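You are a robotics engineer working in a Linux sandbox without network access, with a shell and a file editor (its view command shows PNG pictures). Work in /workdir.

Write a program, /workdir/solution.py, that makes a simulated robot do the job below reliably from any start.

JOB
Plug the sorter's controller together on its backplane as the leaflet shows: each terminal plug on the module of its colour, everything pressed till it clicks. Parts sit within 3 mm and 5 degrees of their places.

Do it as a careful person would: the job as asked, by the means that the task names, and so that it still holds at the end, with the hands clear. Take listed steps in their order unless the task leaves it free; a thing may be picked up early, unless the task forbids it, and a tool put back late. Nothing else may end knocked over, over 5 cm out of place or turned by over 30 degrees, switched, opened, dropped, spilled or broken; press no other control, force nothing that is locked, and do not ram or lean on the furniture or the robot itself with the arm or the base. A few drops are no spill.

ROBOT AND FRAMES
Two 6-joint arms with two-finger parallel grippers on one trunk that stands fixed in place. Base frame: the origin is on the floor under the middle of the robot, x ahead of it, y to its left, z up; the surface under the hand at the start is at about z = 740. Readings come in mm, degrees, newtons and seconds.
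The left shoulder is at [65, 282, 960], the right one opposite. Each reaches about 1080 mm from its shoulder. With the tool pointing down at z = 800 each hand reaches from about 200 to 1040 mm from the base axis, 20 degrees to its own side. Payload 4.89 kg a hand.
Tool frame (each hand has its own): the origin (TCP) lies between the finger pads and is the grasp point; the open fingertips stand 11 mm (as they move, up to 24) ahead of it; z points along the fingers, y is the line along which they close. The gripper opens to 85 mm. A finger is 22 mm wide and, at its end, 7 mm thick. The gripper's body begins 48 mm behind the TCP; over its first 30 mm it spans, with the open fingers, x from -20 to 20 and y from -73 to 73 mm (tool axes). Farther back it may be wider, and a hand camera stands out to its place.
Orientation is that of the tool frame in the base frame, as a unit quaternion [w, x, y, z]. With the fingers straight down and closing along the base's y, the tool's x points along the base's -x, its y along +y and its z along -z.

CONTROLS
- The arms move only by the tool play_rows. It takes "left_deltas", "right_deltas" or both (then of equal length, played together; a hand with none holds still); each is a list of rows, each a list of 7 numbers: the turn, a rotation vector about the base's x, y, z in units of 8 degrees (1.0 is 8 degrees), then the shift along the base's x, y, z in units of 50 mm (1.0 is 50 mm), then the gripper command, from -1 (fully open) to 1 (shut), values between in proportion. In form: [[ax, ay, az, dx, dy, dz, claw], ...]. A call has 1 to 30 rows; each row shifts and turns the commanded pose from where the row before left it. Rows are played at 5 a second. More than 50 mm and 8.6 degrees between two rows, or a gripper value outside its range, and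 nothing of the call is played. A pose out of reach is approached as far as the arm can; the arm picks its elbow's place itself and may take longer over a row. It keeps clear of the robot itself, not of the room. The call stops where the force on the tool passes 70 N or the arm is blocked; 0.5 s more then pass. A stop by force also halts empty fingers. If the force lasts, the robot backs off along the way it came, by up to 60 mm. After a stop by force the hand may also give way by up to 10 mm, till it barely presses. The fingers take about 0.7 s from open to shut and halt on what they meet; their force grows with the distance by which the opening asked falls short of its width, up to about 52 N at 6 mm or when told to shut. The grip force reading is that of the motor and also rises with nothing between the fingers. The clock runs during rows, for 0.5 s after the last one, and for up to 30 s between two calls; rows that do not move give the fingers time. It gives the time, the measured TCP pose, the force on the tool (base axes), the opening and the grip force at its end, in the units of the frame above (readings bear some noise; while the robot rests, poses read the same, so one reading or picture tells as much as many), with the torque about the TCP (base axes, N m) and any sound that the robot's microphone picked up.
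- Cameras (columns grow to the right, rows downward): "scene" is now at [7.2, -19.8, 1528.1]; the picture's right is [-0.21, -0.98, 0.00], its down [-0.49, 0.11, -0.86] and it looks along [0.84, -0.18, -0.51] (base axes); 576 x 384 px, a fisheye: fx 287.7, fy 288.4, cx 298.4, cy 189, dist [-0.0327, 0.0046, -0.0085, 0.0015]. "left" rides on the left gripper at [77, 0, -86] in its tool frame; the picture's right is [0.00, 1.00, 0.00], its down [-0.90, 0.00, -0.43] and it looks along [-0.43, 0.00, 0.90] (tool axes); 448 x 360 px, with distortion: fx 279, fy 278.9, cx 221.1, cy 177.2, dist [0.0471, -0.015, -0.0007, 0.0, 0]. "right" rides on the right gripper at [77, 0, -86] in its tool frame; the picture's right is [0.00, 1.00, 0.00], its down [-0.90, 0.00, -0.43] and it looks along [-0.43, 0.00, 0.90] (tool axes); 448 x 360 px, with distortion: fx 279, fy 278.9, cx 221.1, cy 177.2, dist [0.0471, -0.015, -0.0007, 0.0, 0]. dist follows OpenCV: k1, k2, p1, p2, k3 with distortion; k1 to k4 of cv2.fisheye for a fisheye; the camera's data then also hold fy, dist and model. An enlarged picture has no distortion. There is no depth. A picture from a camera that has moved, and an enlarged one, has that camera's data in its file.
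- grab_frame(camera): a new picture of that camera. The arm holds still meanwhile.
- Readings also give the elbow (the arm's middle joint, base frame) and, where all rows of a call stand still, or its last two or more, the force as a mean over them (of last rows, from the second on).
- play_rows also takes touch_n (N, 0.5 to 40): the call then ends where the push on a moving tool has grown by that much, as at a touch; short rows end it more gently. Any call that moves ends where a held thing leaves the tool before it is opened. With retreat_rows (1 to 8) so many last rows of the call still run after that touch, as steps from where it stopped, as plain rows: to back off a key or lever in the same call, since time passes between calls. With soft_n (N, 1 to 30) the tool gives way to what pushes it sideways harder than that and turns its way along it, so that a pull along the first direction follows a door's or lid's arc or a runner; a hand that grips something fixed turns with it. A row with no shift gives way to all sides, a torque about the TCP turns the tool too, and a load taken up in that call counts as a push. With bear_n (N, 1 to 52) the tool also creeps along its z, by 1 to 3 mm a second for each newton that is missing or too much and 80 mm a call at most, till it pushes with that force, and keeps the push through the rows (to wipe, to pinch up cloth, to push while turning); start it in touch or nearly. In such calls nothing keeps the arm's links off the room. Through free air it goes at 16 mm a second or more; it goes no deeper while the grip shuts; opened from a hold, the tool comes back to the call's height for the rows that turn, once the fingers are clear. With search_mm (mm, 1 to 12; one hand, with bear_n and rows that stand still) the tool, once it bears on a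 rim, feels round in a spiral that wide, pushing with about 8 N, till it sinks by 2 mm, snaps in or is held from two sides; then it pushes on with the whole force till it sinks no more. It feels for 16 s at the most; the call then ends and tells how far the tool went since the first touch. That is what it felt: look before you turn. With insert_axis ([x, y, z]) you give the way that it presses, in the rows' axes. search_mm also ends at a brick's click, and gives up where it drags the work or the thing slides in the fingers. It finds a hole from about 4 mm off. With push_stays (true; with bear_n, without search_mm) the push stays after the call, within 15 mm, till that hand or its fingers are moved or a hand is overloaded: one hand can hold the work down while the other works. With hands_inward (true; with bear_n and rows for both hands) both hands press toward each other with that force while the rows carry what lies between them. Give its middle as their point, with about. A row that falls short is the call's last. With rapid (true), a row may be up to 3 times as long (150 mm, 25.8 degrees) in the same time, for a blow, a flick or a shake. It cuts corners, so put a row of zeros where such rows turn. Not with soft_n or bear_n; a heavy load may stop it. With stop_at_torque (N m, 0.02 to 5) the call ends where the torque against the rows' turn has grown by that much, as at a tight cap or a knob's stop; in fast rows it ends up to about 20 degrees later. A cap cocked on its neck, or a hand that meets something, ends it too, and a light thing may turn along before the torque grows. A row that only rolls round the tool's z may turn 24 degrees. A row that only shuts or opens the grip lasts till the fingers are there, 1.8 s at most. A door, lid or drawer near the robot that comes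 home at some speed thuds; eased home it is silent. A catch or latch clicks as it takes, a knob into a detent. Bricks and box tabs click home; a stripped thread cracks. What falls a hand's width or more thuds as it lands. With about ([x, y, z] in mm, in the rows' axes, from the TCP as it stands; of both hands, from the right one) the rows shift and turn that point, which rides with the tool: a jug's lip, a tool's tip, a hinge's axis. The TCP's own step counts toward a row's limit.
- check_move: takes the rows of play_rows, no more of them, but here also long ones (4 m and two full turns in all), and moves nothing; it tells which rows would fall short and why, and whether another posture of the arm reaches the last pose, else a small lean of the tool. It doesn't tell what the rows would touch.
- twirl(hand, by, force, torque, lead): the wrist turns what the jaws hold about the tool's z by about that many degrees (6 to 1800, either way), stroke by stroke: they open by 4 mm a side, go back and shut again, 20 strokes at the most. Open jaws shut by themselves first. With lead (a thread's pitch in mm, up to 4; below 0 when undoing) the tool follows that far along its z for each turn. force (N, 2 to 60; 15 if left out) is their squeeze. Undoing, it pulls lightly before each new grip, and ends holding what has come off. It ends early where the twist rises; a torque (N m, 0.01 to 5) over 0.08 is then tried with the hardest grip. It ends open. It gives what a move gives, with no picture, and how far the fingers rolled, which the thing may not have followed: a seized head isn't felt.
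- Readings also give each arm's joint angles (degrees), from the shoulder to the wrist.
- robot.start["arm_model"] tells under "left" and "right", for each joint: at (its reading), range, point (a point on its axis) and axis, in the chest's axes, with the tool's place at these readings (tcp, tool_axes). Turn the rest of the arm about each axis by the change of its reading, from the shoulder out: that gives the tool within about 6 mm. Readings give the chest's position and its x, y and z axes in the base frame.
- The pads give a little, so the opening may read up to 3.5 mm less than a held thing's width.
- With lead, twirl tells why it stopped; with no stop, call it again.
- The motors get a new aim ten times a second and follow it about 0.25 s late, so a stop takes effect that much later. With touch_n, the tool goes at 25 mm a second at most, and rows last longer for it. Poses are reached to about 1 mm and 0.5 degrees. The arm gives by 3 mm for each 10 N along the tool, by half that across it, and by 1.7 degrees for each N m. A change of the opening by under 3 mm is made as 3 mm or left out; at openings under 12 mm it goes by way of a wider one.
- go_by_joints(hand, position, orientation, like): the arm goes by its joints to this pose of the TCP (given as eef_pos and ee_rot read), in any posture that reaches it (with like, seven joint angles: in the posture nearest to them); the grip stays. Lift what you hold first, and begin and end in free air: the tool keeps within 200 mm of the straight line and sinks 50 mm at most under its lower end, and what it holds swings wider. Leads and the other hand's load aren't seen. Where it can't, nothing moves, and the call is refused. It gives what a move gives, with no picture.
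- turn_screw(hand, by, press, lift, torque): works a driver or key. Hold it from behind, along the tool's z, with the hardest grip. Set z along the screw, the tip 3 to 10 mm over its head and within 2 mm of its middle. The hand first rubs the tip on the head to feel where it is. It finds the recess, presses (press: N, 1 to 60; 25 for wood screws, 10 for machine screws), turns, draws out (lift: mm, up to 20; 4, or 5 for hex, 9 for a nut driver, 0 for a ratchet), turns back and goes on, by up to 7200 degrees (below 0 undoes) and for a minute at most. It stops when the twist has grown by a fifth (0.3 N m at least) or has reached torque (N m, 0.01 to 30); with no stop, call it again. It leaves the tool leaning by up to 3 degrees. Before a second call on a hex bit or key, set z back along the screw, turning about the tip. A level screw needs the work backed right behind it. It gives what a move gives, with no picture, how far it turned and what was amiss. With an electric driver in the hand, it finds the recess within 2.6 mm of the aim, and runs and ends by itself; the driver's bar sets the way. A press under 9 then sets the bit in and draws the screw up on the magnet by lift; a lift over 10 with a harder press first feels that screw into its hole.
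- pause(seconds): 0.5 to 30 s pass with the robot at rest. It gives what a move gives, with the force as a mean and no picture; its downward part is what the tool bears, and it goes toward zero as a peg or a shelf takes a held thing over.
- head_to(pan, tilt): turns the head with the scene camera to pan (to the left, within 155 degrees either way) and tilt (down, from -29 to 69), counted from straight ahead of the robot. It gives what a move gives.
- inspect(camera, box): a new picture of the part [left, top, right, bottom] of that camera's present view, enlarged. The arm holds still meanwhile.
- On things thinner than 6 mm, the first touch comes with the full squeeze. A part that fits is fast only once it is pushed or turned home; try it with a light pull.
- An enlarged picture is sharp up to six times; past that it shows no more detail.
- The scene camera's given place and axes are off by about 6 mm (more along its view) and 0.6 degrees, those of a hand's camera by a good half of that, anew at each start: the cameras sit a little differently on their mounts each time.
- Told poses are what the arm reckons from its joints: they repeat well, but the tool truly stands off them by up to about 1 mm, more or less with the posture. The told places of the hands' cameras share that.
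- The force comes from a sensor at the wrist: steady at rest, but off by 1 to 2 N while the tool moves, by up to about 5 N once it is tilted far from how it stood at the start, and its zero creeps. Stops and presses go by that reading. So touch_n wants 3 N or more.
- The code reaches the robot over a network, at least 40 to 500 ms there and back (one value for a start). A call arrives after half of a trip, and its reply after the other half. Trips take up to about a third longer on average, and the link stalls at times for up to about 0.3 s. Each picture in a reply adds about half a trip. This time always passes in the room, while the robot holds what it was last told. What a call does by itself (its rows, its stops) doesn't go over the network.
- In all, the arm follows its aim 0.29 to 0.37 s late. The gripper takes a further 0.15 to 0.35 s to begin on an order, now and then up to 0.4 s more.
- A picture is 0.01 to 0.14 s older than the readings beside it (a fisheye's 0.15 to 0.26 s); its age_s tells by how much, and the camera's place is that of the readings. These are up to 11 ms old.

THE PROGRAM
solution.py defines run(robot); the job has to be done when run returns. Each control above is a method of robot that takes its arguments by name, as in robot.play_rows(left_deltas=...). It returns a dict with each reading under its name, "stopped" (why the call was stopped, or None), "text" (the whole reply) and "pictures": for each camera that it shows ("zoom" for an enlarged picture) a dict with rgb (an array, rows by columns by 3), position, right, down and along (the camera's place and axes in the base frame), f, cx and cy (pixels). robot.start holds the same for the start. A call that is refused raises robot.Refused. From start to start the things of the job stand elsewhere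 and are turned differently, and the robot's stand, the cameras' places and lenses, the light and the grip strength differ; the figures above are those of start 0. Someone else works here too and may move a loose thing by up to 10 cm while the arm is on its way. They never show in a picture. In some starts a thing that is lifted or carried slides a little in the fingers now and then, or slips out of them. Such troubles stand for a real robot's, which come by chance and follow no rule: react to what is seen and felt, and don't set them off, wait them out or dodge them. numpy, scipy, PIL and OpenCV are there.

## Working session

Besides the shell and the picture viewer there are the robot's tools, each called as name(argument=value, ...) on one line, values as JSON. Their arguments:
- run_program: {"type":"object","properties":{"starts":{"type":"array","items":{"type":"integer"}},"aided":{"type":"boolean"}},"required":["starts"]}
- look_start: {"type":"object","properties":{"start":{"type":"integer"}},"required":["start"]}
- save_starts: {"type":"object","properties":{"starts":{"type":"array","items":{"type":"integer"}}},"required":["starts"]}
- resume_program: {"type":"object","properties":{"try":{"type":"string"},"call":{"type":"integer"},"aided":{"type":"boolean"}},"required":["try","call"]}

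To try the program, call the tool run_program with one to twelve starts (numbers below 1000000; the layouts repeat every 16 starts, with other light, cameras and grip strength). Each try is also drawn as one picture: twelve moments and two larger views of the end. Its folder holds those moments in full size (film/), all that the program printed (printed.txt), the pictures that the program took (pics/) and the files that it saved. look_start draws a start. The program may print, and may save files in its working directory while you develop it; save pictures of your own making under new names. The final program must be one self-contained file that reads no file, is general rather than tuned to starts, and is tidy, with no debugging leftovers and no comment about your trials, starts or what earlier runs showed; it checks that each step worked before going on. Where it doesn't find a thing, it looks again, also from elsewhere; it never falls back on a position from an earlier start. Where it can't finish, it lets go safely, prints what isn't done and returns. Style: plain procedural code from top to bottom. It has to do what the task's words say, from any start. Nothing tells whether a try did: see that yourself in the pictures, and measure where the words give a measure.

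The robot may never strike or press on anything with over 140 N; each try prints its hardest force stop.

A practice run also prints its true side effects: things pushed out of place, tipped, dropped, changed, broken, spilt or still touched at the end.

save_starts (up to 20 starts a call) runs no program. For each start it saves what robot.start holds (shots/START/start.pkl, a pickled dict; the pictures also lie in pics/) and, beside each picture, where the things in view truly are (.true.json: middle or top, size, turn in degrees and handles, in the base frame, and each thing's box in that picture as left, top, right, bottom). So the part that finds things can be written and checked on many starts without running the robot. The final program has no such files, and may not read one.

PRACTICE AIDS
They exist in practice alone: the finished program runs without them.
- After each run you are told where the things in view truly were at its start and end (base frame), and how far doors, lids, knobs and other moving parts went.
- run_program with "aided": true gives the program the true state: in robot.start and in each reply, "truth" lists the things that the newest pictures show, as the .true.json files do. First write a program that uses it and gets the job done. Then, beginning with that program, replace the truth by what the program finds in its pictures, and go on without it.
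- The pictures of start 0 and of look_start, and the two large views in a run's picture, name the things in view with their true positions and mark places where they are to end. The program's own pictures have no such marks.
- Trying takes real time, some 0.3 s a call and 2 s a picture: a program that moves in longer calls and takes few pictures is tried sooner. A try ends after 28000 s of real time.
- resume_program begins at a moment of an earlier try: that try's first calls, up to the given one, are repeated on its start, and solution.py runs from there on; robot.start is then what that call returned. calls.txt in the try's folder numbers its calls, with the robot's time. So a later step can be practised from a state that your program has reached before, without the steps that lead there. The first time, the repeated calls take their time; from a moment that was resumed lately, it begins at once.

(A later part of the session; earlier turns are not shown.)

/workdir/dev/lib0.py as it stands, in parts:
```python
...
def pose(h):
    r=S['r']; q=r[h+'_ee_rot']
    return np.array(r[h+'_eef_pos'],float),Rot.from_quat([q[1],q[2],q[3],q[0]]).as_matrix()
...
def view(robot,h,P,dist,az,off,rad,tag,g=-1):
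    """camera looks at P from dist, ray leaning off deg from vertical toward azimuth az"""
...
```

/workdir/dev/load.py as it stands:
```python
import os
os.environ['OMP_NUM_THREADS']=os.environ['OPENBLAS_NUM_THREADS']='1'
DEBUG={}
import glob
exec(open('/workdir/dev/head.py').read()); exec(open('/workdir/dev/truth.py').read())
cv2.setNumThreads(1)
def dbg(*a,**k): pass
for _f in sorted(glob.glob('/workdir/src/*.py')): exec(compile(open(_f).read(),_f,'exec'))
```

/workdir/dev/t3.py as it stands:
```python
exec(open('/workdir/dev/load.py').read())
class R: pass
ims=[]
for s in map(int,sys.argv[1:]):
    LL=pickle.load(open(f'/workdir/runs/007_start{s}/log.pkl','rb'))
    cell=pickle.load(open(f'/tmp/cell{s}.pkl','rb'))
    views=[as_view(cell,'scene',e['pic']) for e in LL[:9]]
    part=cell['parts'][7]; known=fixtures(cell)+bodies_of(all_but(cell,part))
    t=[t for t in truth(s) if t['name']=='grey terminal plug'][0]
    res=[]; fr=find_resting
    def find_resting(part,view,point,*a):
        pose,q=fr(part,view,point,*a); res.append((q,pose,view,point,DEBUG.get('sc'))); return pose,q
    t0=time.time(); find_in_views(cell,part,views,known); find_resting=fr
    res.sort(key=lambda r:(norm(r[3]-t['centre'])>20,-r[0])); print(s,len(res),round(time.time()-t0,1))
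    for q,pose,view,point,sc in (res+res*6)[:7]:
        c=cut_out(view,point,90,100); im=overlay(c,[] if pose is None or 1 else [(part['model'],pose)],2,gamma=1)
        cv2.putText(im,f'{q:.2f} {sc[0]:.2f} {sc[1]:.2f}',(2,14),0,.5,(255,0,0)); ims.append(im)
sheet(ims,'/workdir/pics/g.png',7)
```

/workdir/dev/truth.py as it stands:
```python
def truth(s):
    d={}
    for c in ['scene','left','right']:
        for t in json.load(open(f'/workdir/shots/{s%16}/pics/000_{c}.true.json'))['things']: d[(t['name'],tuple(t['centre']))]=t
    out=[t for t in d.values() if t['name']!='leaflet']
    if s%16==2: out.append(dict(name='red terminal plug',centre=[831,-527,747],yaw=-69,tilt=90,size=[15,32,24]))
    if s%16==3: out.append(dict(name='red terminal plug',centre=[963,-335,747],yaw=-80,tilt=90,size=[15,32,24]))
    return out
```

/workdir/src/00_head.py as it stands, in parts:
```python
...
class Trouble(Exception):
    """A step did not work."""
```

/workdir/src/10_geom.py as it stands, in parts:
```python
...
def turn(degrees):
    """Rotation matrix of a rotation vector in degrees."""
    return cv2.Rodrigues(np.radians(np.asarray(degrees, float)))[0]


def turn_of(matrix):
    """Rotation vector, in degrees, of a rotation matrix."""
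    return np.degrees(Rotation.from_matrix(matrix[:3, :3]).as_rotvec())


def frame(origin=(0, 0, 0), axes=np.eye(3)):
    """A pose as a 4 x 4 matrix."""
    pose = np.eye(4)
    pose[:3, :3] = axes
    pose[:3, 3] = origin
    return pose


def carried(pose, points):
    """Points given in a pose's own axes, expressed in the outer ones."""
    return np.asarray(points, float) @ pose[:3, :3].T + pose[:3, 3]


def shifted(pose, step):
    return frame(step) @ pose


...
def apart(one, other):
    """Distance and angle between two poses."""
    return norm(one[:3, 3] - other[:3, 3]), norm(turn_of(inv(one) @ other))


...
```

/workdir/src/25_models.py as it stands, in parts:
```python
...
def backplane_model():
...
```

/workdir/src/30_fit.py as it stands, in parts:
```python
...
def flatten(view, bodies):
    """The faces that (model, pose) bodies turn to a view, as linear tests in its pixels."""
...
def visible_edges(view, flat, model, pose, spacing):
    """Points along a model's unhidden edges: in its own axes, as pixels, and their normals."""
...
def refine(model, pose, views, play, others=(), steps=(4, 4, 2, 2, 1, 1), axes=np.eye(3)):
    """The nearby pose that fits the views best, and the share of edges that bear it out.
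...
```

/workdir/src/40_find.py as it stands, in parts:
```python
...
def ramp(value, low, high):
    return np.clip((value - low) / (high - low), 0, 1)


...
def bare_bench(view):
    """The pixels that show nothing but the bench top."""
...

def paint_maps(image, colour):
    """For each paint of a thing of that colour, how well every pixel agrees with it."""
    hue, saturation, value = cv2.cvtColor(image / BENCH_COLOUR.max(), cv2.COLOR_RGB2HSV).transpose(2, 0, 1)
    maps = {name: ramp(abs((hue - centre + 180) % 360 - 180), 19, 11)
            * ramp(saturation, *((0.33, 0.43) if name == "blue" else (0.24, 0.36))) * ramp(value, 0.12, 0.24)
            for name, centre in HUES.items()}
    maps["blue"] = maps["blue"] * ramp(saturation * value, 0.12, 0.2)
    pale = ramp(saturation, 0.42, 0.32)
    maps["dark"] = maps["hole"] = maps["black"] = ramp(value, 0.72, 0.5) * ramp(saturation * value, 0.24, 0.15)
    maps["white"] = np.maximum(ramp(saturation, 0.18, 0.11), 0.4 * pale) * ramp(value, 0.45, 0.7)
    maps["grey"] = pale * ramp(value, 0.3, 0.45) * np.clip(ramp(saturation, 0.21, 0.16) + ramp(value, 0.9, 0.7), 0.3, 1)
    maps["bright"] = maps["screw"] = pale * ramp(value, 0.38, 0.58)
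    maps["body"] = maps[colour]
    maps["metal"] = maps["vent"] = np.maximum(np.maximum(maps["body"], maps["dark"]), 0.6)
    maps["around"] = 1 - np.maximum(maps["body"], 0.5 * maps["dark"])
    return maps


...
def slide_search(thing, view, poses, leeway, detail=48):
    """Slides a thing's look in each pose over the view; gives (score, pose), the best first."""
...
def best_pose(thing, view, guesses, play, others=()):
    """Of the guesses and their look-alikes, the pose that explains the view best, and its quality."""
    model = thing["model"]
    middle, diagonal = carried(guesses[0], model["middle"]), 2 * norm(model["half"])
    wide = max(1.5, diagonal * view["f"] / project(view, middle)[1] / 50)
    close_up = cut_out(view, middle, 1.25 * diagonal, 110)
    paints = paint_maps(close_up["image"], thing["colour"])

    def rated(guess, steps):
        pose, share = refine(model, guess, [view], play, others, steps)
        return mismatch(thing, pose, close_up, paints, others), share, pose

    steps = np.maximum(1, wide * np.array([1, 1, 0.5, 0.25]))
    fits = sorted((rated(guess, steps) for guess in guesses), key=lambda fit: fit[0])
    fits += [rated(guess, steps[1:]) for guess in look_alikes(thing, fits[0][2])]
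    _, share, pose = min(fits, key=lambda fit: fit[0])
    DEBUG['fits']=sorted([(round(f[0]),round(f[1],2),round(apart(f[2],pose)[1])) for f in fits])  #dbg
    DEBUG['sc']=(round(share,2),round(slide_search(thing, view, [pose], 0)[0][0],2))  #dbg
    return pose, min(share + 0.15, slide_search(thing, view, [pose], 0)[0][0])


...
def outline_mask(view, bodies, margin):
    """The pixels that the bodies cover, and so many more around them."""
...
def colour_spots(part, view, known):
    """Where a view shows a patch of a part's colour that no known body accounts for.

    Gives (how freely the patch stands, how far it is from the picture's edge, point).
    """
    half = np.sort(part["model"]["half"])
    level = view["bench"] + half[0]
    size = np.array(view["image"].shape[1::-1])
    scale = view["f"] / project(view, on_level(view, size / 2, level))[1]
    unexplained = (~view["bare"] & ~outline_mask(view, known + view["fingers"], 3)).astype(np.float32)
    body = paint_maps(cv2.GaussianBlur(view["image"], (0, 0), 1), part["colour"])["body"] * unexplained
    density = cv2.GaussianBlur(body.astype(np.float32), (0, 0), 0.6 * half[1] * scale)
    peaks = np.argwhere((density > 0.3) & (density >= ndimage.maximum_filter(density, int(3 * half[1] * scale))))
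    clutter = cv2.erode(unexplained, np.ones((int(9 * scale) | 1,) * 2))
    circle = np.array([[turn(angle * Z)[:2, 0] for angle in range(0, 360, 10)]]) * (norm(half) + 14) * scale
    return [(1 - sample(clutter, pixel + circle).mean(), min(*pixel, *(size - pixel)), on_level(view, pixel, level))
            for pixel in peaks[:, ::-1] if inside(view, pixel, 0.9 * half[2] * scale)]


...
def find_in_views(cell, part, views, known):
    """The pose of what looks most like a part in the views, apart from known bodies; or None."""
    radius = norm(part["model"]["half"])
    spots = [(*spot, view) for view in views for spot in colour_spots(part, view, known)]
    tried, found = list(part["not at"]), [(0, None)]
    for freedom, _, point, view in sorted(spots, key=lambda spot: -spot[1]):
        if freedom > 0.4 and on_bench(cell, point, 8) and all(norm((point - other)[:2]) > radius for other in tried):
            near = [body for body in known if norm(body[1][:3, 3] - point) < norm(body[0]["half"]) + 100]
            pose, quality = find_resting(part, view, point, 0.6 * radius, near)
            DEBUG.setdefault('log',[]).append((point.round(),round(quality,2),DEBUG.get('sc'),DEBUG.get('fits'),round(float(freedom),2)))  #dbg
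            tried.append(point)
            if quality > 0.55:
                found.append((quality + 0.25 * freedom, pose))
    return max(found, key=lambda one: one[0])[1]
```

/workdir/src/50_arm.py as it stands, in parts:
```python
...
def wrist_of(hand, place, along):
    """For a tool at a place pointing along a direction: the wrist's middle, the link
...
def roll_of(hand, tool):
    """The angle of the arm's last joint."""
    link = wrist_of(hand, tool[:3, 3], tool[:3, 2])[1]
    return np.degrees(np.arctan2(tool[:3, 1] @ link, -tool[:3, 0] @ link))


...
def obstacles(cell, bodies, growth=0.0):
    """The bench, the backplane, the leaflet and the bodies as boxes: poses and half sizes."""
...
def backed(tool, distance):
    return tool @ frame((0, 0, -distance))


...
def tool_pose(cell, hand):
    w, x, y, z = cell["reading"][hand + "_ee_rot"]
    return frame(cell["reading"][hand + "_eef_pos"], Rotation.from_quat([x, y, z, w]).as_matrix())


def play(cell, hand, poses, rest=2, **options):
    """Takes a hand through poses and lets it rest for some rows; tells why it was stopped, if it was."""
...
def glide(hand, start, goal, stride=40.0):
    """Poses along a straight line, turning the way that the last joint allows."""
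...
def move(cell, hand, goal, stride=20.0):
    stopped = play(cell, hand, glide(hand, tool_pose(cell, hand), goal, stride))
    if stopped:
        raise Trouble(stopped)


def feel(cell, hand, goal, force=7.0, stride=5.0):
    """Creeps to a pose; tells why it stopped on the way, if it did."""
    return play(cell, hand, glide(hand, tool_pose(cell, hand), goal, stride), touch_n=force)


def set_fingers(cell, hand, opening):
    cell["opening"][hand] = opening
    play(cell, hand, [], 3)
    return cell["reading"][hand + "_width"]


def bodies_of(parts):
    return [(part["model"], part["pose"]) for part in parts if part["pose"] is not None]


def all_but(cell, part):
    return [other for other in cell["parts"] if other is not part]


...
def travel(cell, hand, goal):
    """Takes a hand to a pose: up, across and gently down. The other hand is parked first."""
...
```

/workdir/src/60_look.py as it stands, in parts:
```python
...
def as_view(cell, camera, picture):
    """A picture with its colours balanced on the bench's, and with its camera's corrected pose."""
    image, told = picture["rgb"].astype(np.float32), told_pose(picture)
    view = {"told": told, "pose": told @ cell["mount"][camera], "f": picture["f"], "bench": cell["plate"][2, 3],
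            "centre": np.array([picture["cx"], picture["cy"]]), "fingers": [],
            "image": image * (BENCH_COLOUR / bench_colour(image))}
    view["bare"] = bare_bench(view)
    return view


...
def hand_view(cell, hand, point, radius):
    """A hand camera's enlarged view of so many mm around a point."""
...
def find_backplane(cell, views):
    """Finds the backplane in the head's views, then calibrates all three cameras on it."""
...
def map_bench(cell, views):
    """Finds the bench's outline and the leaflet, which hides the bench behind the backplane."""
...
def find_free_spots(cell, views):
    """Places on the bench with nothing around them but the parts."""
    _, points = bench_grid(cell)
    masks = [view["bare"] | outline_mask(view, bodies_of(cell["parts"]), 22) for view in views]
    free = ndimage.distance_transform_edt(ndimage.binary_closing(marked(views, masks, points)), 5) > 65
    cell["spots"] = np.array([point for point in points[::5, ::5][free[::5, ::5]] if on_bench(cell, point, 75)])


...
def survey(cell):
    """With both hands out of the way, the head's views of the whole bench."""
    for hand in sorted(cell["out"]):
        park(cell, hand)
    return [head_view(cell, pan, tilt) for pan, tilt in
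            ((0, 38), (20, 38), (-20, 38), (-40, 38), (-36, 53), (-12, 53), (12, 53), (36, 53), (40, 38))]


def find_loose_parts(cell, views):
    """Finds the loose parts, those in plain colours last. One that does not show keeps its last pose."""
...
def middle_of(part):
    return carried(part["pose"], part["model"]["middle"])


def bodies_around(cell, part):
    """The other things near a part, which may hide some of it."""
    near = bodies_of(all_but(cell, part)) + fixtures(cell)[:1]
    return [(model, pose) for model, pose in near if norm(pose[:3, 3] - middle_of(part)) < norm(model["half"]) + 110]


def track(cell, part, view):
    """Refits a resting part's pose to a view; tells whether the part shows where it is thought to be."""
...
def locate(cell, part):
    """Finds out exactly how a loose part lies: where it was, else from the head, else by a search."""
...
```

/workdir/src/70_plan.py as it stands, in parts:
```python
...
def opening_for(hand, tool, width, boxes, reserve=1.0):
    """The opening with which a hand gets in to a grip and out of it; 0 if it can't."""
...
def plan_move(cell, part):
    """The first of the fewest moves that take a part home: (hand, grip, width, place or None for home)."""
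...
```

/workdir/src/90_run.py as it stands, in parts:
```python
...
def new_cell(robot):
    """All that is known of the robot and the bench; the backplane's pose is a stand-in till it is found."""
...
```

View /workdir/pics/g.png

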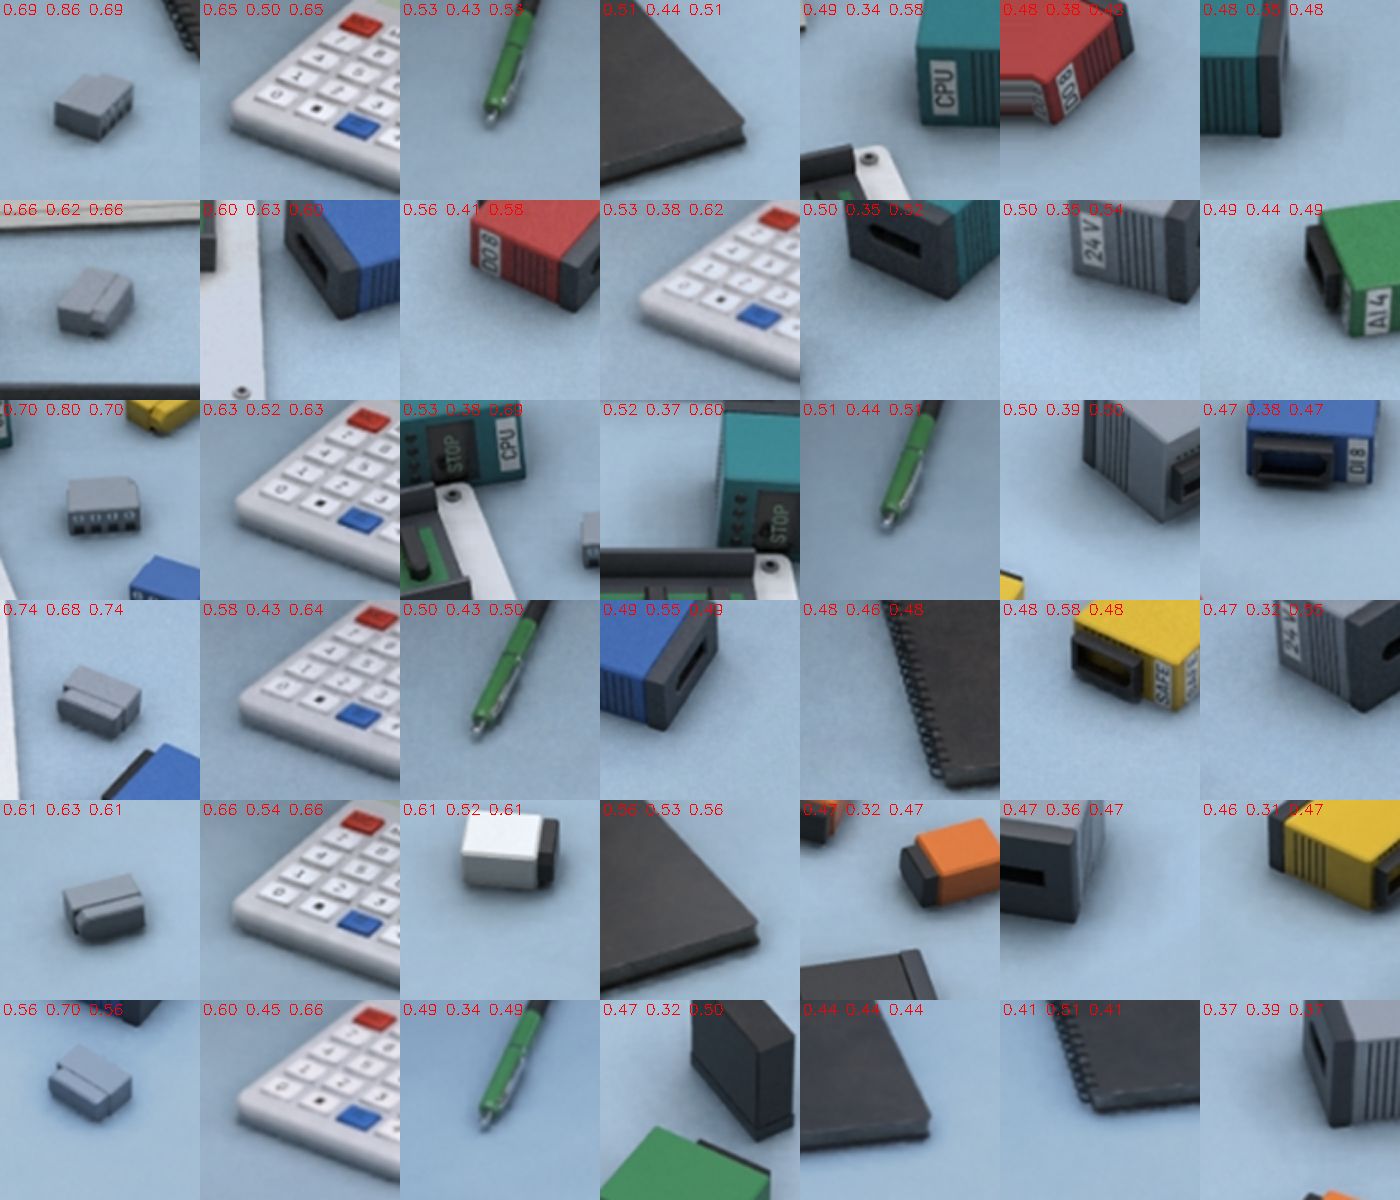

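```bash
cd /workdir; python3 - <<'E'
s=open('src/40_find.py').read()
s=s.replace('''    unexplained = (~view["bare"] & ~outline_mask(view, known + view["fingers"], 3)).astype(np.float32)
    body = paint_maps(cv2.GaussianBlur(view["image"], (0, 0), 1), part["colour"])["body"] * unexplained
''','''    image = cv2.GaussianBlur(view["image"], (0, 0), 1)
    unexplained = (~view["bare"] & ~outline_mask(view, known + view["fingers"], 4)).astype(np.float32)
    sharp = unexplained * (cv2.morphologyEx(image, cv2.MORPH_GRADIENT, np.ones((3, 3))).max(2) > 14)
    body = paint_maps(image, part["colour"])["body"] * unexplained
    body *= cv2.GaussianBlur(sharp, (0, 0), 0.8 * half[1] * scale) * half[1] * scale > 1.0
''')
s=s.replace('''def paint_maps(''','''def evened_out(image, bare):
    """The picture with its colours balanced so that the bare bench looks the same everywhere."""
    weight = bare[::8, ::8, None].astype(np.float32)
    sums = cv2.GaussianBlur(np.dstack([image[::8, ::8] / BENCH_COLOUR * weight, weight]), (0, 0), 6) + 0.01
    return image * cv2.resize(sums[..., 3:] / sums[..., :3], image.shape[1::-1])


def paint_maps(''')
s=s.replace('''            if quality > 0.55:
                found.append((quality + 0.25 * freedom, pose))''','''            if quality > 0.55:
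                found.append((quality + 0.4 * freedom, pose))''')
open('src/40_find.py','w').write(s)
s=open('src/60_look.py').read()
s=s.replace('''    view["bare"] = bare_bench(view)
''','''    view["bare"] = bare_bench(view)
    view["image"] = evened_out(view["image"], view["bare"])
''')
open('src/60_look.py','w').write(s)
E
cd dev; sed -i "s/print(s,len(res),round(time.time()-t0,1))/print(s,len(res),round(time.time()-t0,1),[(round(float(r[0]),2),float(r[4][0])) for r in res]); v=res[0][2]; top=res[0][1][:3,3]*0+carried(res[0][1],part['model']['middle'])+7.5*Z; print(sample(cv2.blur(v['image'],(3,3)),project(v,top)[0][None,None]).round())/" t3.py; python3 t3.py 4 5 7 8 10 14
```

```text
4 9 2.7 [(0.73, 0.85), (0.58, 0.48), (0.53, 0.45), (0.52, 0.37), (0.47, 0.36), (0.44, 0.38), (0.41, 0.36), (0.41, 0.26), (0.0, 0.36)]
[[[156. 166. 180.]]]
5 8 2.4 [(0.69, 0.62), (0.55, 0.47), (0.53, 0.38), (0.46, 0.4), (0.46, 0.31), (0.45, 0.39), (0.38, 0.45), (0.0, 0.39)]
[[[157. 167. 181.]]]
7 10 3.0 [(0.73, 0.8), (0.64, 0.5), (0.55, 0.4), (0.51, 0.4), (0.47, 0.38), (0.45, 0.3), (0.43, 0.38), (0.39, 0.24), (0.0, 0.3), (0.0, 0.4)]
[[[154. 164. 179.]]]
8 6 1.9 [(0.74, 0.68), (0.55, 0.4), (0.52, 0.37), (0.44, 0.44), (0.42, 0.27), (0.0, 0.38)]
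[[[154. 166. 180.]]]
10 8 2.7 [(0.61, 0.63), (0.61, 0.52), (0.58, 0.53), (0.54, 0.42), (0.54, 0.39), (0.5, 0.35), (0.44, 0.37), (0.39, 0.43)]
[[[151. 164. 177.]]]
14 7 2.0 [(0.57, 0.71), (0.59, 0.44), (0.55, 0.42), (0.45, 0.45), (0.43, 0.51), (0.0, 0.51), (0.0, 0.51)]
[[[149. 168. 191.]]]
```

```bash
cd /workdir; python3 - <<'E'
s=open('src/40_find.py').read()
s=s.replace("ramp(value, 0.9, 0.7), 0.3, 1)","ramp(value, 0.97, 0.8), 0.2, 1)")
s=s.replace("return pose, min(share + 0.15, slide_search(thing, view, [pose], 0)[0][0])","return pose, (share + slide_search(thing, view, [pose], 0)[0][0]) / 2")
open('src/40_find.py','w').write(s)
E
cat > dev/t4.py <<'E'
exec(open('/workdir/dev/load.py').read())
def desc(m,pose):
    h,g,w,pl=m; t=pose@g
    return f"{h[0]} lean {np.degrees(np.arccos(-t[2,2])):.0f} cam{'^' if t[2,0]>0 else 'v'} roll {roll_of(h,t):.0f} st {wrist_of(h,t[:3,3],t[:3,2])[3]:.0f} w{w:.0f}"+('' if pl is None else f' -> {pl[:2,3].round()}')
for s in map(int,sys.argv[1:]):
    cell=pickle.load(open(f'/tmp/cell{s}.pkl','rb')); print('START',s)
    for p in cell['parts']:
        out=[]; t0=time.time(); c=middle_of(p)[:2].round()
        for i in range(5):
            m=plan_move(cell,p)
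            if m is None: out.append('NO PLAN'); break
            out.append(desc(m,p['pose']))
            if m[3] is None: out.append('home '+desc(m,p['home'])+f' x{m[1][0,0]:.0f}'); break
            p['pose']=m[3]
        p['pose']=p['home']; p['seated']=True
        if len(out)!=3 or s==int(sys.argv[1]): print(p['name'],c,' | '.join(out),round(time.time()-t0,1))
E
cd dev; (python3 t2.py 4 5 7 > /tmp/a.txt 2>&1 & python3 t2.py 8 10 14 > /tmp/b.txt 2>&1; wait; grep -h "grey plug" /tmp/a.txt /tmp/b.txt | sed -E 's/(\.[0-9]{2})[0-9]+/\1/g'); python3 t4.py 4 5 7 8 10 14
```

```text
grey plug      q=0.79 1.0 [-0. -1.  1.] yaw 179 up [1 0 0] others [(0.42, 1.0), (0.47, 1.0), (0.35, 1.0), (0.33, 1.0), (0.49, 0.47), (0.46, 0.5), (0.35, 0.55), (0.41, 1.0), (0.55, 0.67), (0.53, 0.94), (0.4, 1.0), (0.38, 0.99), (0.34, 1.0), (0.37, 1.0), (0.48, 0.69), (0.56, 1.0)] 18
grey plug      q=0.65 1.0 [-1.  0. -1.] yaw 179 up [1 0 0] others [(0.45, 1.0), (0.38, 0.67), (0.42, 0.67), (0.42, 1.0), (0.39, 0.94), (0.48, 0.72), (0.54, 1.0), (0.45, 1.0)] 10
grey plug      q=0.76 1.0 [-0.  0.  0.] yaw 180 up [1 0 0] others [(0.34, 1.0), (0.36, 1.0), (0.46, 1.0), (0.47, 0.97), (0.34, 0.5), (0.57, 0.67), (0.58, 0.5), (0.47, 1.0), (0.33, 1.0), (0.47, 1.0), (0.41, 1.0), (0.4, 0.69), (0.37, 1.0), (0.35, 0.92)] 16
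grey plug      q=0.70 1.0 [ 1.  1. -1.] yaw 180 up [1 0 0] others [(0.43, 1.0), (0.4, 0.64), (0.4, 1.0), (0.45, 0.65), (0.45, 1.0), (0.53, 0.71), (0.45, 0.94), (0.32, 1.0), (0.34, 1.0)] 12
grey plug      q=0.62 1.0 [-0. -2.  1.] yaw 181 up [1 0 0] others [(0.38, 1.0), (0.39, 1.0), (0.36, 1.0), (0.4, 1.0), (0.37, 1.0), (0.41, 1.0), (0.57, 1.0), (0.61, 0.5), (0.41, 1.0), (0.37, 0.56), (0.59, 0.67), (0.34, 1.0), (0.56, 0.67), (0.38, 1.0), (0.41, 1.0)] 16
grey plug      q=0.65 1.0 [-0.  0. -0.] yaw 179 up [1 0 0] others [(0.43, 0.62), (0.45, 0.69), (0.48, 0.67), (0.58, 0.67)] 7
START 4
grey module [980. 132.] l lean 45 cam^ roll -122 st 747 w58 -> [618. -76.] | r lean 20 camv roll -44 st 471 w58 | home r lean 20 camv roll -76 st 790 w58 x1 0.1
teal module [ 981. -309.] r lean 15 cam^ roll -158 st 764 w58 -> [ 628. -126.] | r lean 45 cam^ roll -25 st 741 w58 -> [ 643. -101.] | r lean 10 camv roll -45 st 518 w58 | home r lean 10 camv roll -77 st 788 w58 x1 0.2
blue module [ 787. -574.] r lean 45 cam^ roll 155 st 485 w58 -> [ 767. -551.] | r lean 0 camv roll 99 st 612 w58 | home r lean 0 camv roll -77 st 791 w58 x1 0.1
red module [711.  42.] l lean 45 cam^ roll -156 st 495 w58 -> [643.  -1.] | r lean 0 camv roll -65 st 610 w58 | home r lean 0 camv roll -79 st 780 w58 x1 0.1
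green module [606. 195.] l lean 45 cam^ roll 22 st 674 w58 -> [568. 174.] | r lean 0 camv roll 100 st 675 w58 | home r lean 0 camv roll -81 st 769 w58 x1 0.1
yellow module [885. 269.] l lean 45 cam^ roll -75 st 714 w58 -> [643.  -1.] | r lean 0 camv roll -65 st 610 w58 | home r lean 0 camv roll -83 st 760 w58 x1 0.1
black module [819. 117.] l lean 45 cam^ roll 64 st 779 w58 -> [668.  -1.] | r lean 0 camv roll 114 st 633 w58 | home r lean 0 camv roll -85 st 753 w58 x1 0.1
grey plug [1044. -491.] r lean 45 cam^ roll 130 st 762 w32 -> [ 842. -526.] | r lean 20 camv roll 78 st 672 w32 | home r lean 20 camv roll -76 st 800 w32 x1 0.1
blue plug [ 813. -421.] r lean 38 camv roll 130 st 750 w32 -> [ 793. -401.] | r lean 10 camv roll -72 st 600 w32 | home r lean 10 camv roll -80 st 786 w32 x1 0.2
red plug [ 937. -439.] r lean 45 camv roll -4 st 616 w32 -> [ 843. -376.] | r lean 0 camv roll -97 st 675 w32 | home r lean 0 camv roll -79 st 790 w32 x1 0.1
green plug [ 743. -283.] r lean 45 cam^ roll 30 st 715 w32 -> [ 718. -326.] | r lean 0 camv roll 56 st 554 w32 | home r lean 0 camv roll -81 st 781 w32 x1 0.1
yellow plug [ 851. -270.] r lean 0 camv roll -93 st 695 w24 -> [ 812. -316.] | r lean 45 cam^ roll 37 st 761 w32 -> [ 818. -326.] | r lean 0 camv roll 27 st 654 w32 | home r lean 0 camv roll -83 st 772 w32 x1 0.4
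orange relay [696. 135.] l lean 45 cam^ roll -121 st 470 w28 -> [693. 124.] | l lean 0 camv roll -104 st 590 w28 | home l lean 0 camv roll -112 st 763 w28 x1 0.2
white relay [ 726. -218.] r lean 45 cam^ roll -160 st 467 w28 -> [ 668. -201.] | r lean 0 camv roll -142 st 536 w28 | home r lean 0 camv roll -75 st 717 w28 x1 0.2
orange relay [778. 239.] l lean 38 camv roll -137 st 753 w28 -> [718. 149.] | r lean 0 camv roll 92 st 763 w28 | home r lean 0 camv roll -78 st 697 w28 x1 0.3
orange relay [899. 116.] l lean 0 camv roll -82 st 784 w42 -> [843. 170.] | r lean 45 cam^ roll 114 st 770 w28 -> [818. 149.] | r lean 10 camv roll -1 st 797 w28 | home r lean 10 camv roll -85 st 666 w28 x1 0.4
START 5
teal module [ 931. -222.] r lean 0 camv roll -33 st 785 w58 -> [ 828. -224.] | r lean 38 cam^ roll 47 st 763 w58 -> [ 567. -125.] | l lean 0 camv roll 23 st 637 w58 | home l lean 0 camv roll -99 st 770 w58 x1 0.2
black module [993. 242.] l lean 15 camv roll 3 st 779 w58 -> [671. 150.] | l lean 45 cam^ roll 167 st 406 w58 -> [642. 150.] | r lean 20 camv roll -92 st 689 w58 | home r lean 20 camv roll -77 st 785 w58 x1 0.1
grey plug [1011.  158.] NO PLAN 0.1
blue plug [1015. -314.] r lean 15 cam^ roll 160 st 789 w24 -> [ 848. -210.] | r lean 45 cam^ roll -105 st 679 w32 -> [ 792. -125.] | l lean 10 cam^ roll -147 st 763 w32 | home l lean 10 cam^ roll -99 st 780 w32 x1 0.2
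green plug [ 703. -114.] r lean 0 camv roll -83 st 602 w24 -> [ 682. -119.] | r lean 45 cam^ roll 26 st 731 w32 -> [ 692. -125.] | r lean 30 camv roll 48 st 524 w32 | home r lean 30 camv roll -75 st 799 w32 x1 0.5
yellow plug [709. -17.] r lean 0 camv roll -63 st 654 w24 -> [655. -25.] | r lean 31 camv roll -164 st 746 w32 -> [667. -25.] | l lean 20 cam^ roll 3 st 740 w32 | home l lean 20 cam^ roll -103 st 794 w32 x1 0.5
orange relay [729. 228.] l lean 0 camv roll -34 st 585 w42 -> [656. 219.] | l lean 45 cam^ roll 32 st 700 w28 -> [667. 200.] | l lean 0 camv roll 52 st 535 w28 | home l lean 0 camv roll -109 st 740 w28 x1 0.6
START 7
green module [890. 141.] l lean 0 camv roll 39 st 766 w65 -> [595.  67.] | l lean 45 cam^ roll 118 st 471 w58 -> [567.  51.] | r lean 0 camv roll 152 st 584 w58 | home r lean 0 camv roll -78 st 785 w58 x1 0.2
black module [1089.  199.] l lean 45 cam^ roll -165 st 801 w58 -> [842. 279.] | l lean 45 cam^ roll 69 st 748 w58 -> [642. 251.] | r lean 0 camv roll 131 st 784 w58 | home r lean 0 camv roll -82 st 765 w58 x1 0.2
yellow plug [ 950. -301.] r lean 0 cam^ roll -118 st 789 w24 -> [ 836. -289.] | r lean 38 camv roll -137 st 764 w32 -> [ 842. -300.] | r lean 0 camv roll 59 st 682 w32 | home r lean 0 camv roll -80 st 787 w32 x1 0.6
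START 8
grey module [944. 487.] l lean 0 cam^ roll -145 st 778 w65 -> [701. 347.] | l lean 45 cam^ roll -32 st 669 w58 -> [717. 375.] | l lean 0 camv roll -52 st 550 w58 | home l lean 0 camv roll -96 st 757 w58 x1 0.2
grey plug [861. -87.] r lean 0 camv roll -45 st 758 w24 -> [ 837. -115.] | r lean 38 camv roll -125 st 774 w32 -> [ 743. -125.] | l lean 0 camv roll 30 st 766 w32 | home l lean 0 camv roll -96 st 769 w32 x1 0.5
blue plug [ 825. -237.] r lean 0 camv roll -85 st 677 w24 -> [ 812. -215.] | r lean 45 cam^ roll 43 st 756 w32 -> [ 768. -150.] | l lean 10 cam^ roll -87 st 795 w32 | home l lean 10 cam^ roll -99 st 780 w32 x1 0.2
orange relay [871. 633.] l lean 0 camv roll -30 st 729 w42 -> [698. 485.] | l lean 45 cam^ roll 28 st 724 w28 -> [692. 450.] | l lean 0 camv roll 45 st 522 w28 | home l lean 0 camv roll -106 st 717 w28 x1 0.3
START 10
green module [851. 264.] l lean 0 camv roll -101 st 697 w65 -> [585.  24.] | l lean 45 cam^ roll -14 st 756 w58 -> [618.  24.] | r lean 0 camv roll 28 st 605 w58 | home r lean 0 camv roll -81 st 768 w58 x1 0.2
grey plug [ 815. -554.] r lean 0 camv roll -94 st 657 w24 -> [ 810. -541.] | r lean 31 camv roll -150 st 763 w32 -> [ 791. -526.] | r lean 20 camv roll 77 st 620 w32 | home r lean 20 camv roll -76 st 799 w32 x1 0.5
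blue plug [743.  42.] l lean 0 camv roll 147 st 671 w32 -> [656.  24.] | l lean 31 camv roll 164 st 748 w32 -> [668.  24.] | r lean 10 camv roll -4 st 598 w32 | home r lean 10 camv roll -80 st 785 w32 x1 0.4
green plug [ 992. -260.] r lean 15 camv roll -8 st 774 w32 -> [ 835. -341.] | r lean 38 camv roll -140 st 768 w32 -> [ 842. -352.] | r lean 0 camv roll 55 st 675 w32 | home r lean 0 camv roll -81 st 780 w32 x1 0.6
yellow plug [1073. -441.] r lean 45 cam^ roll 148 st 769 w24 -> [ 852. -346.] | r lean 45 cam^ roll 145 st 531 w15 -> [ 842. -352.] | r lean 0 camv roll -35 st 675 w32 | home r lean 0 camv roll -83 st 771 w32 x1 0.5
orange relay [772. 234.] l lean 0 cam^ roll -92 st 625 w42 -> [750. 213.] | l lean 38 camv roll 156 st 761 w28 -> [743. 199.] | r lean 10 camv roll 4 st 771 w28 | home r lean 10 camv roll -81 st 680 w28 x1 0.6
START 14
grey module [941. 274.] l lean 15 cam^ roll -118 st 743 w58 -> [576. 178.] | l lean 45 cam^ roll 27 st 672 w58 -> [592. 150.] | l lean 0 camv roll 46 st 487 w58 | home l lean 0 camv roll -99 st 771 w58 x1 0.2
blue module [ 803. -194.] r lean 0 cam^ roll -129 st 666 w65 -> [ 626. -103.] | r lean 45 cam^ roll -24 st 753 w58 -> [642. -75.] | l lean 10 cam^ roll -87 st 650 w58 | home l lean 10 cam^ roll -103 st 785 w58 x1 0.2
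red module [1076. -169.] NO PLAN 0.1
green module [645. 280.] l lean 0 camv roll 11 st 488 w58 -> [559. 250.] | l lean 38 cam^ roll -2 st 620 w58 -> [592. 250.] | r lean 20 camv roll 45 st 698 w58 | home r lean 20 camv roll -76 st 789 w58 x1 0.3
yellow module [911. 505.] l lean 0 camv roll -48 st 746 w65 -> [689. 441.] | l lean 45 cam^ roll 25 st 731 w58 -> [642. 375.] | r lean 20 camv roll -14 st 796 w58 | home r lean 20 camv roll -78 st 777 w58 x1 0.2
blue plug [993. -16.] NO PLAN 0.1
green plug [ 937. -232.] r lean 0 camv roll -85 st 788 w24 -> [ 836. -190.] | r lean 38 camv roll -130 st 765 w32 -> [ 842. -200.] | r lean 20 camv roll 71 st 685 w32 | home r lean 20 camv roll -77 st 798 w32 x1 0.5
yellow plug [987. -77.] NO PLAN 0.1
```

```bash
cd /workdir; cat > src/80_do.py <<'E'
# ------------------------------------------------------------ handling parts

def take(cell, part, hand, grip, width):
    """Grips a resting part, after a last look at it from where the hand comes in."""
    model = part["model"]
    boxes = obstacles(cell, bodies_of(all_but(cell, part)))
    cell["opening"][hand] = opening_for(hand, part["pose"] @ grip, width, boxes, 0)
    travel(cell, hand, backed(part["pose"] @ grip, STANDOFF))
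    view = hand_view(cell, hand, middle_of(part), 15 + norm(model["half"]))
    still_there = track(cell, part, view)
    dbg_view('take', view, part, part['pose'])  #dbg
    if not still_there:
        raise Trouble("it is no longer where it was")
    tool = part["pose"] @ grip
    lined_up = backed(tool, STANDOFF - 15)
    play(cell, hand, glide(hand, tool_pose(cell, hand), lined_up, 5) + glide(hand, lined_up, tool, 5), touch_n=6)
    if apart(tool_pose(cell, hand), tool)[0] > 3.5:
        raise Trouble("the fingers did not get round it")
    if not -4.5 < set_fingers(cell, hand, 0) - width < 2.5:
        raise Trouble("the fingers did not close on it")
    in_hand = inv(tool_pose(cell, hand)) @ part["pose"]
    axes = turn(np.degrees(np.cross(in_hand[:3, :3] @ grip[:3, 1], Y))) @ in_hand[:3, :3]
    part["in hand"] = frame(carried(in_hand, model["middle"]) * (1, 0, 1) - axes @ model["middle"], axes)
    part["gripped"] = cell["reading"][hand + "_width"]
    cell["held"] = part
    dbg('  gripped', part['gripped'], width)  #dbg


def check_hold(cell, part, hand):
    """Measures how a held part sits in the fingers now; gives the view."""
    model, tool = part["model"], tool_pose(cell, hand)
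    part["pose"] = tool @ part["in hand"]
    if abs(cell["reading"][hand + "_width"] - part["gripped"]) > 4:
        raise Trouble("it slipped from the fingers")
    view = hand_view(cell, hand, middle_of(part) - 15 * Z, 25 + norm(model["half"]))
    pose, share = refine(model, part["pose"], [view], (2, 0.5, 2, 0.3, 3, 0.3), bodies_around(cell, part),
                         (6, 6, 4, 4, 2, 2, 1.5), tool[:3, :3])
    dbg_view('hold', view, part, pose, round(share, 2), (inv(part['pose']) @ pose)[:3, 3].round(2), turn_of(inv(part['pose']) @ pose).round(2))  #dbg
    if share < 0.35:
        raise Trouble("it has shifted in the fingers")
    part.update({"pose": pose, "in hand": inv(tool) @ pose})
    return view


def let_go(cell, hand):
    """Opens the fingers as far as there is room, and draws the hand back."""
    part, tool = cell["held"], tool_pose(cell, hand)
    boxes = obstacles(cell, bodies_of(all_but(cell, part)))
    set_fingers(cell, hand, opening_for(hand, tool, part["gripped"] + 1, boxes, 0) or part["gripped"] + 11)
    cell["held"] = None
    move(cell, hand, backed(tool, STANDOFF))


def put_down(cell, part, hand, place):
    travel(cell, hand, shifted(place, 20 * Z) @ inv(part["in hand"]))
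    check_hold(cell, part, hand)
    tool = place @ inv(part["in hand"])
    feel(cell, hand, shifted(tool, 4 * Z))
    feel(cell, hand, shifted(tool, -8 * Z), 4, 1.2)
    pose = tool_pose(cell, hand) @ part["in hand"]
    dbg('  put', (pose - place)[:3, 3].round(1), cell['reading'][hand + '_force'])  #dbg
    if pose[2, 3] > place[2, 3] + 5:
        raise Trouble("something lies where it was to be put")
    part["pose"] = place
    let_go(cell, hand)


def give_of(tool):
    """How far the arm gives, in mm for each newton, along the base's axes."""
    return tool[:3, :3] @ np.diag([0.22, 0.22, 0.38]) @ tool[:3, :3].T


def clicked(cell):
    return "click" in cell["reading"]["text"].lower()


def press(cell, hand, zero):
    """Pushes straight down, harder and harder, till it clicks; then eases off. Tells whether it clicked."""
    tool, pushed = tool_pose(cell, hand), np.zeros(3)
    for force in (12, 22, 32, 42, 52, 58):
        step = give_of(tool) @ (np.array(cell["reading"][hand + "_force"]) - zero - force * Z)
        here = tool_pose(cell, hand)
        stopped = play(cell, hand, [shifted(here, step * share) for share in (0.33, 0.67, 1)], 3)
        pushed = np.zeros(3) if stopped else pushed + step
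        dbg('  press', force, (tool_pose(cell, hand) - tool)[:3, 3].round(1), (np.array(cell['reading'][hand + '_force']) - zero).round(1), cell['reading'][hand + '_wrist_torque'], clicked(cell))  #dbg
        if stopped or clicked(cell):
            break
    heard = clicked(cell)
    if heard: dbg(cell['reading']['text'][-300:], [k for k in cell['reading'] if 'left' not in k and 'right' not in k])  #dbg
    play(cell, hand, [shifted(tool_pose(cell, hand), -pushed * share) for share in (0.3, 0.6)])
    return heard


def seat(cell, part, hand):
    """Sets a held part on its connector and presses it home."""
    aside = 5 * cell["plate"][:3, 0] * (part["sort"] == "module")
    travel(cell, hand, shifted(part["home"], aside + (ENGAGEMENT + 16) * Z) @ inv(part["in hand"]))
    view = check_hold(cell, part, hand)
    plate, share = refine(backplane_model(), cell["plate"], [view], (1, 1, 0.7, 0.05, 0.05, 0.1),
                          bodies_of(cell["parts"]), (3, 2, 2, 1.5))
    dbg_view('plate', view, {'model': backplane_model(), 'name': 'plate'}, plate, round(share, 2), (plate - cell['plate'])[:3, 3].round(2))  #dbg
    home = (plate if share > 0.4 else cell["plate"]) @ part["seat"]
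    tool = home @ inv(part["in hand"])
    feel(cell, hand, shifted(tool, (ENGAGEMENT + 8) * Z), stride=3)
    zero = np.array(cell["reading"][hand + "_force"])
    dbg('  above', (inv(home) @ tool_pose(cell, hand) @ part['in hand'])[:3, 3].round(1), zero)  #dbg
    feel(cell, hand, shifted(tool, -3 * Z), 5, 1.2)
    dbg('  touch', (inv(home) @ tool_pose(cell, hand) @ part['in hand'])[:3, 3].round(1), turn_of(inv(home) @ tool_pose(cell, hand) @ part['in hand']).round(1), cell['reading'][hand + '_force'], clicked(cell))  #dbg
    part["seated"] = clicked(cell) or press(cell, hand, zero)
    dbg('  end', (inv(home) @ tool_pose(cell, hand) @ part['in hand'])[:3, 3].round(1), cell['reading'][hand + '_force'])  #dbg
    part["pose"] = part["home"]
    let_go(cell, hand)
    part["seated"] = True


def advance(cell, part):
    """Makes the next move that brings a part nearer home."""
    locate(cell, part)
    found = plan_move(cell, part)
    if not found:
        raise Trouble("no hand gets a grip on it")
    hand, grip, width, place = found
    dbg(' move', hand, 'lean', round(np.degrees(np.arccos(min(1, -(part['pose'] @ grip)[2, 2])))), None if place is None else place[:3, 3].round(), 't', cell['reading']['t'])  #dbg
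    take(cell, part, hand, grip, width)
    if place is None:
        seat(cell, part, hand)
    else:
        put_down(cell, part, hand, place)


E
cat >> src/90_run.py <<'E'


def run(robot):
    cell = new_cell(robot)
    views = survey(cell)
    find_backplane(cell, views)
    map_bench(cell, views)
    find_loose_parts(cell, views)
    find_free_spots(cell, views)
    for part in cell["parts"]:
        part["home"] = cell["plate"] @ part["seat"]
    for part in [cell["parts"][k] for k in (0, 1, 7, 13)]:
        dbg(part['name'])  #dbg
        while not part["seated"]:
            advance(cell, part)
E
cat > dev/dbg.py <<'E'
import time, pickle, traceback
DEBUG = {'n': 0, 'ims': [], 'sheets': 0, 'lines': []}
np.set_printoptions(suppress=True, linewidth=160, legacy='1.25')
def dbg(*a):
    open('dbg.txt', 'a').write(' '.join(str(x) for x in a) + '\n')
def dbg_reply(r):
    if r['stopped']: dbg('   stopped:', r['stopped'][:110], 't', r['t'])
    for k in r:
        if 'sound' in k or 'heard' in k: dbg('   sound:', r[k])
def dbg_flush():
    ims = DEBUG['ims']
    if ims:
        W = np.zeros((360 * ((len(ims) + 3) // 4), 448 * 4, 3), 'u1')
        for k, i in enumerate(ims): W[360 * (k // 4):360 * (k // 4) + i.shape[0], 448 * (k % 4):448 * (k % 4) + i.shape[1]] = i
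        cv2.imwrite(f"sheet{DEBUG['sheets']:02}.jpg", W[..., ::-1]); DEBUG['sheets'] += 1; DEBUG['ims'] = []
def dbg_view(tag, view, part, pose, *a):
    im = (255 * (np.clip(view['image'], 0, 255) / 255) ** .8).astype('u1')
    if pose is not None:
        bodies = [(part['model'], pose)] + view['fingers']
        flat = flatten(view, bodies)
        for (m, p), col in zip(bodies, ((255, 0, 255), (0, 255, 0))):
            for q in visible_edges(view, flat, m, p, 3)[1].round().astype(int): im[q[1], q[0]] = col
    im = np.ascontiguousarray(im[:360, :448])
    cv2.putText(im, f"{DEBUG['n']} {tag} {part['name']}", (3, 16), 0, .55, (255, 0, 0), 2)
    dbg('  view', DEBUG['n'], tag, *a); DEBUG['n'] += 1
    DEBUG['ims'].append(im)
    if len(DEBUG['ims']) == 12: dbg_flush()
_run = run
def run(robot):
    try: _run(robot)
    except Exception: dbg(traceback.format_exc()); print(traceback.format_exc()[-600:])
    dbg_flush()
E
cat > build.py <<'E'
import glob,sys
src=''.join(open(f).read().rstrip('\n')+'\n\n\n' for f in sorted(glob.glob('/workdir/src/*.py'))).rstrip('\n')+'\n'
if 'final' in sys.argv: src=''.join(l for l in src.splitlines(True) if not l.rstrip().endswith('#dbg'))
else: src+='\n\n'+open('/workdir/dev/dbg.py').read()+''.join(open(f).read() for f in sys.argv[1:])
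compile(src,'solution.py','exec'); open('/workdir/solution.py','w').write(src); print(len(src.splitlines()),'lines')
E
python3 build.py
```

```text
1377 lines
```

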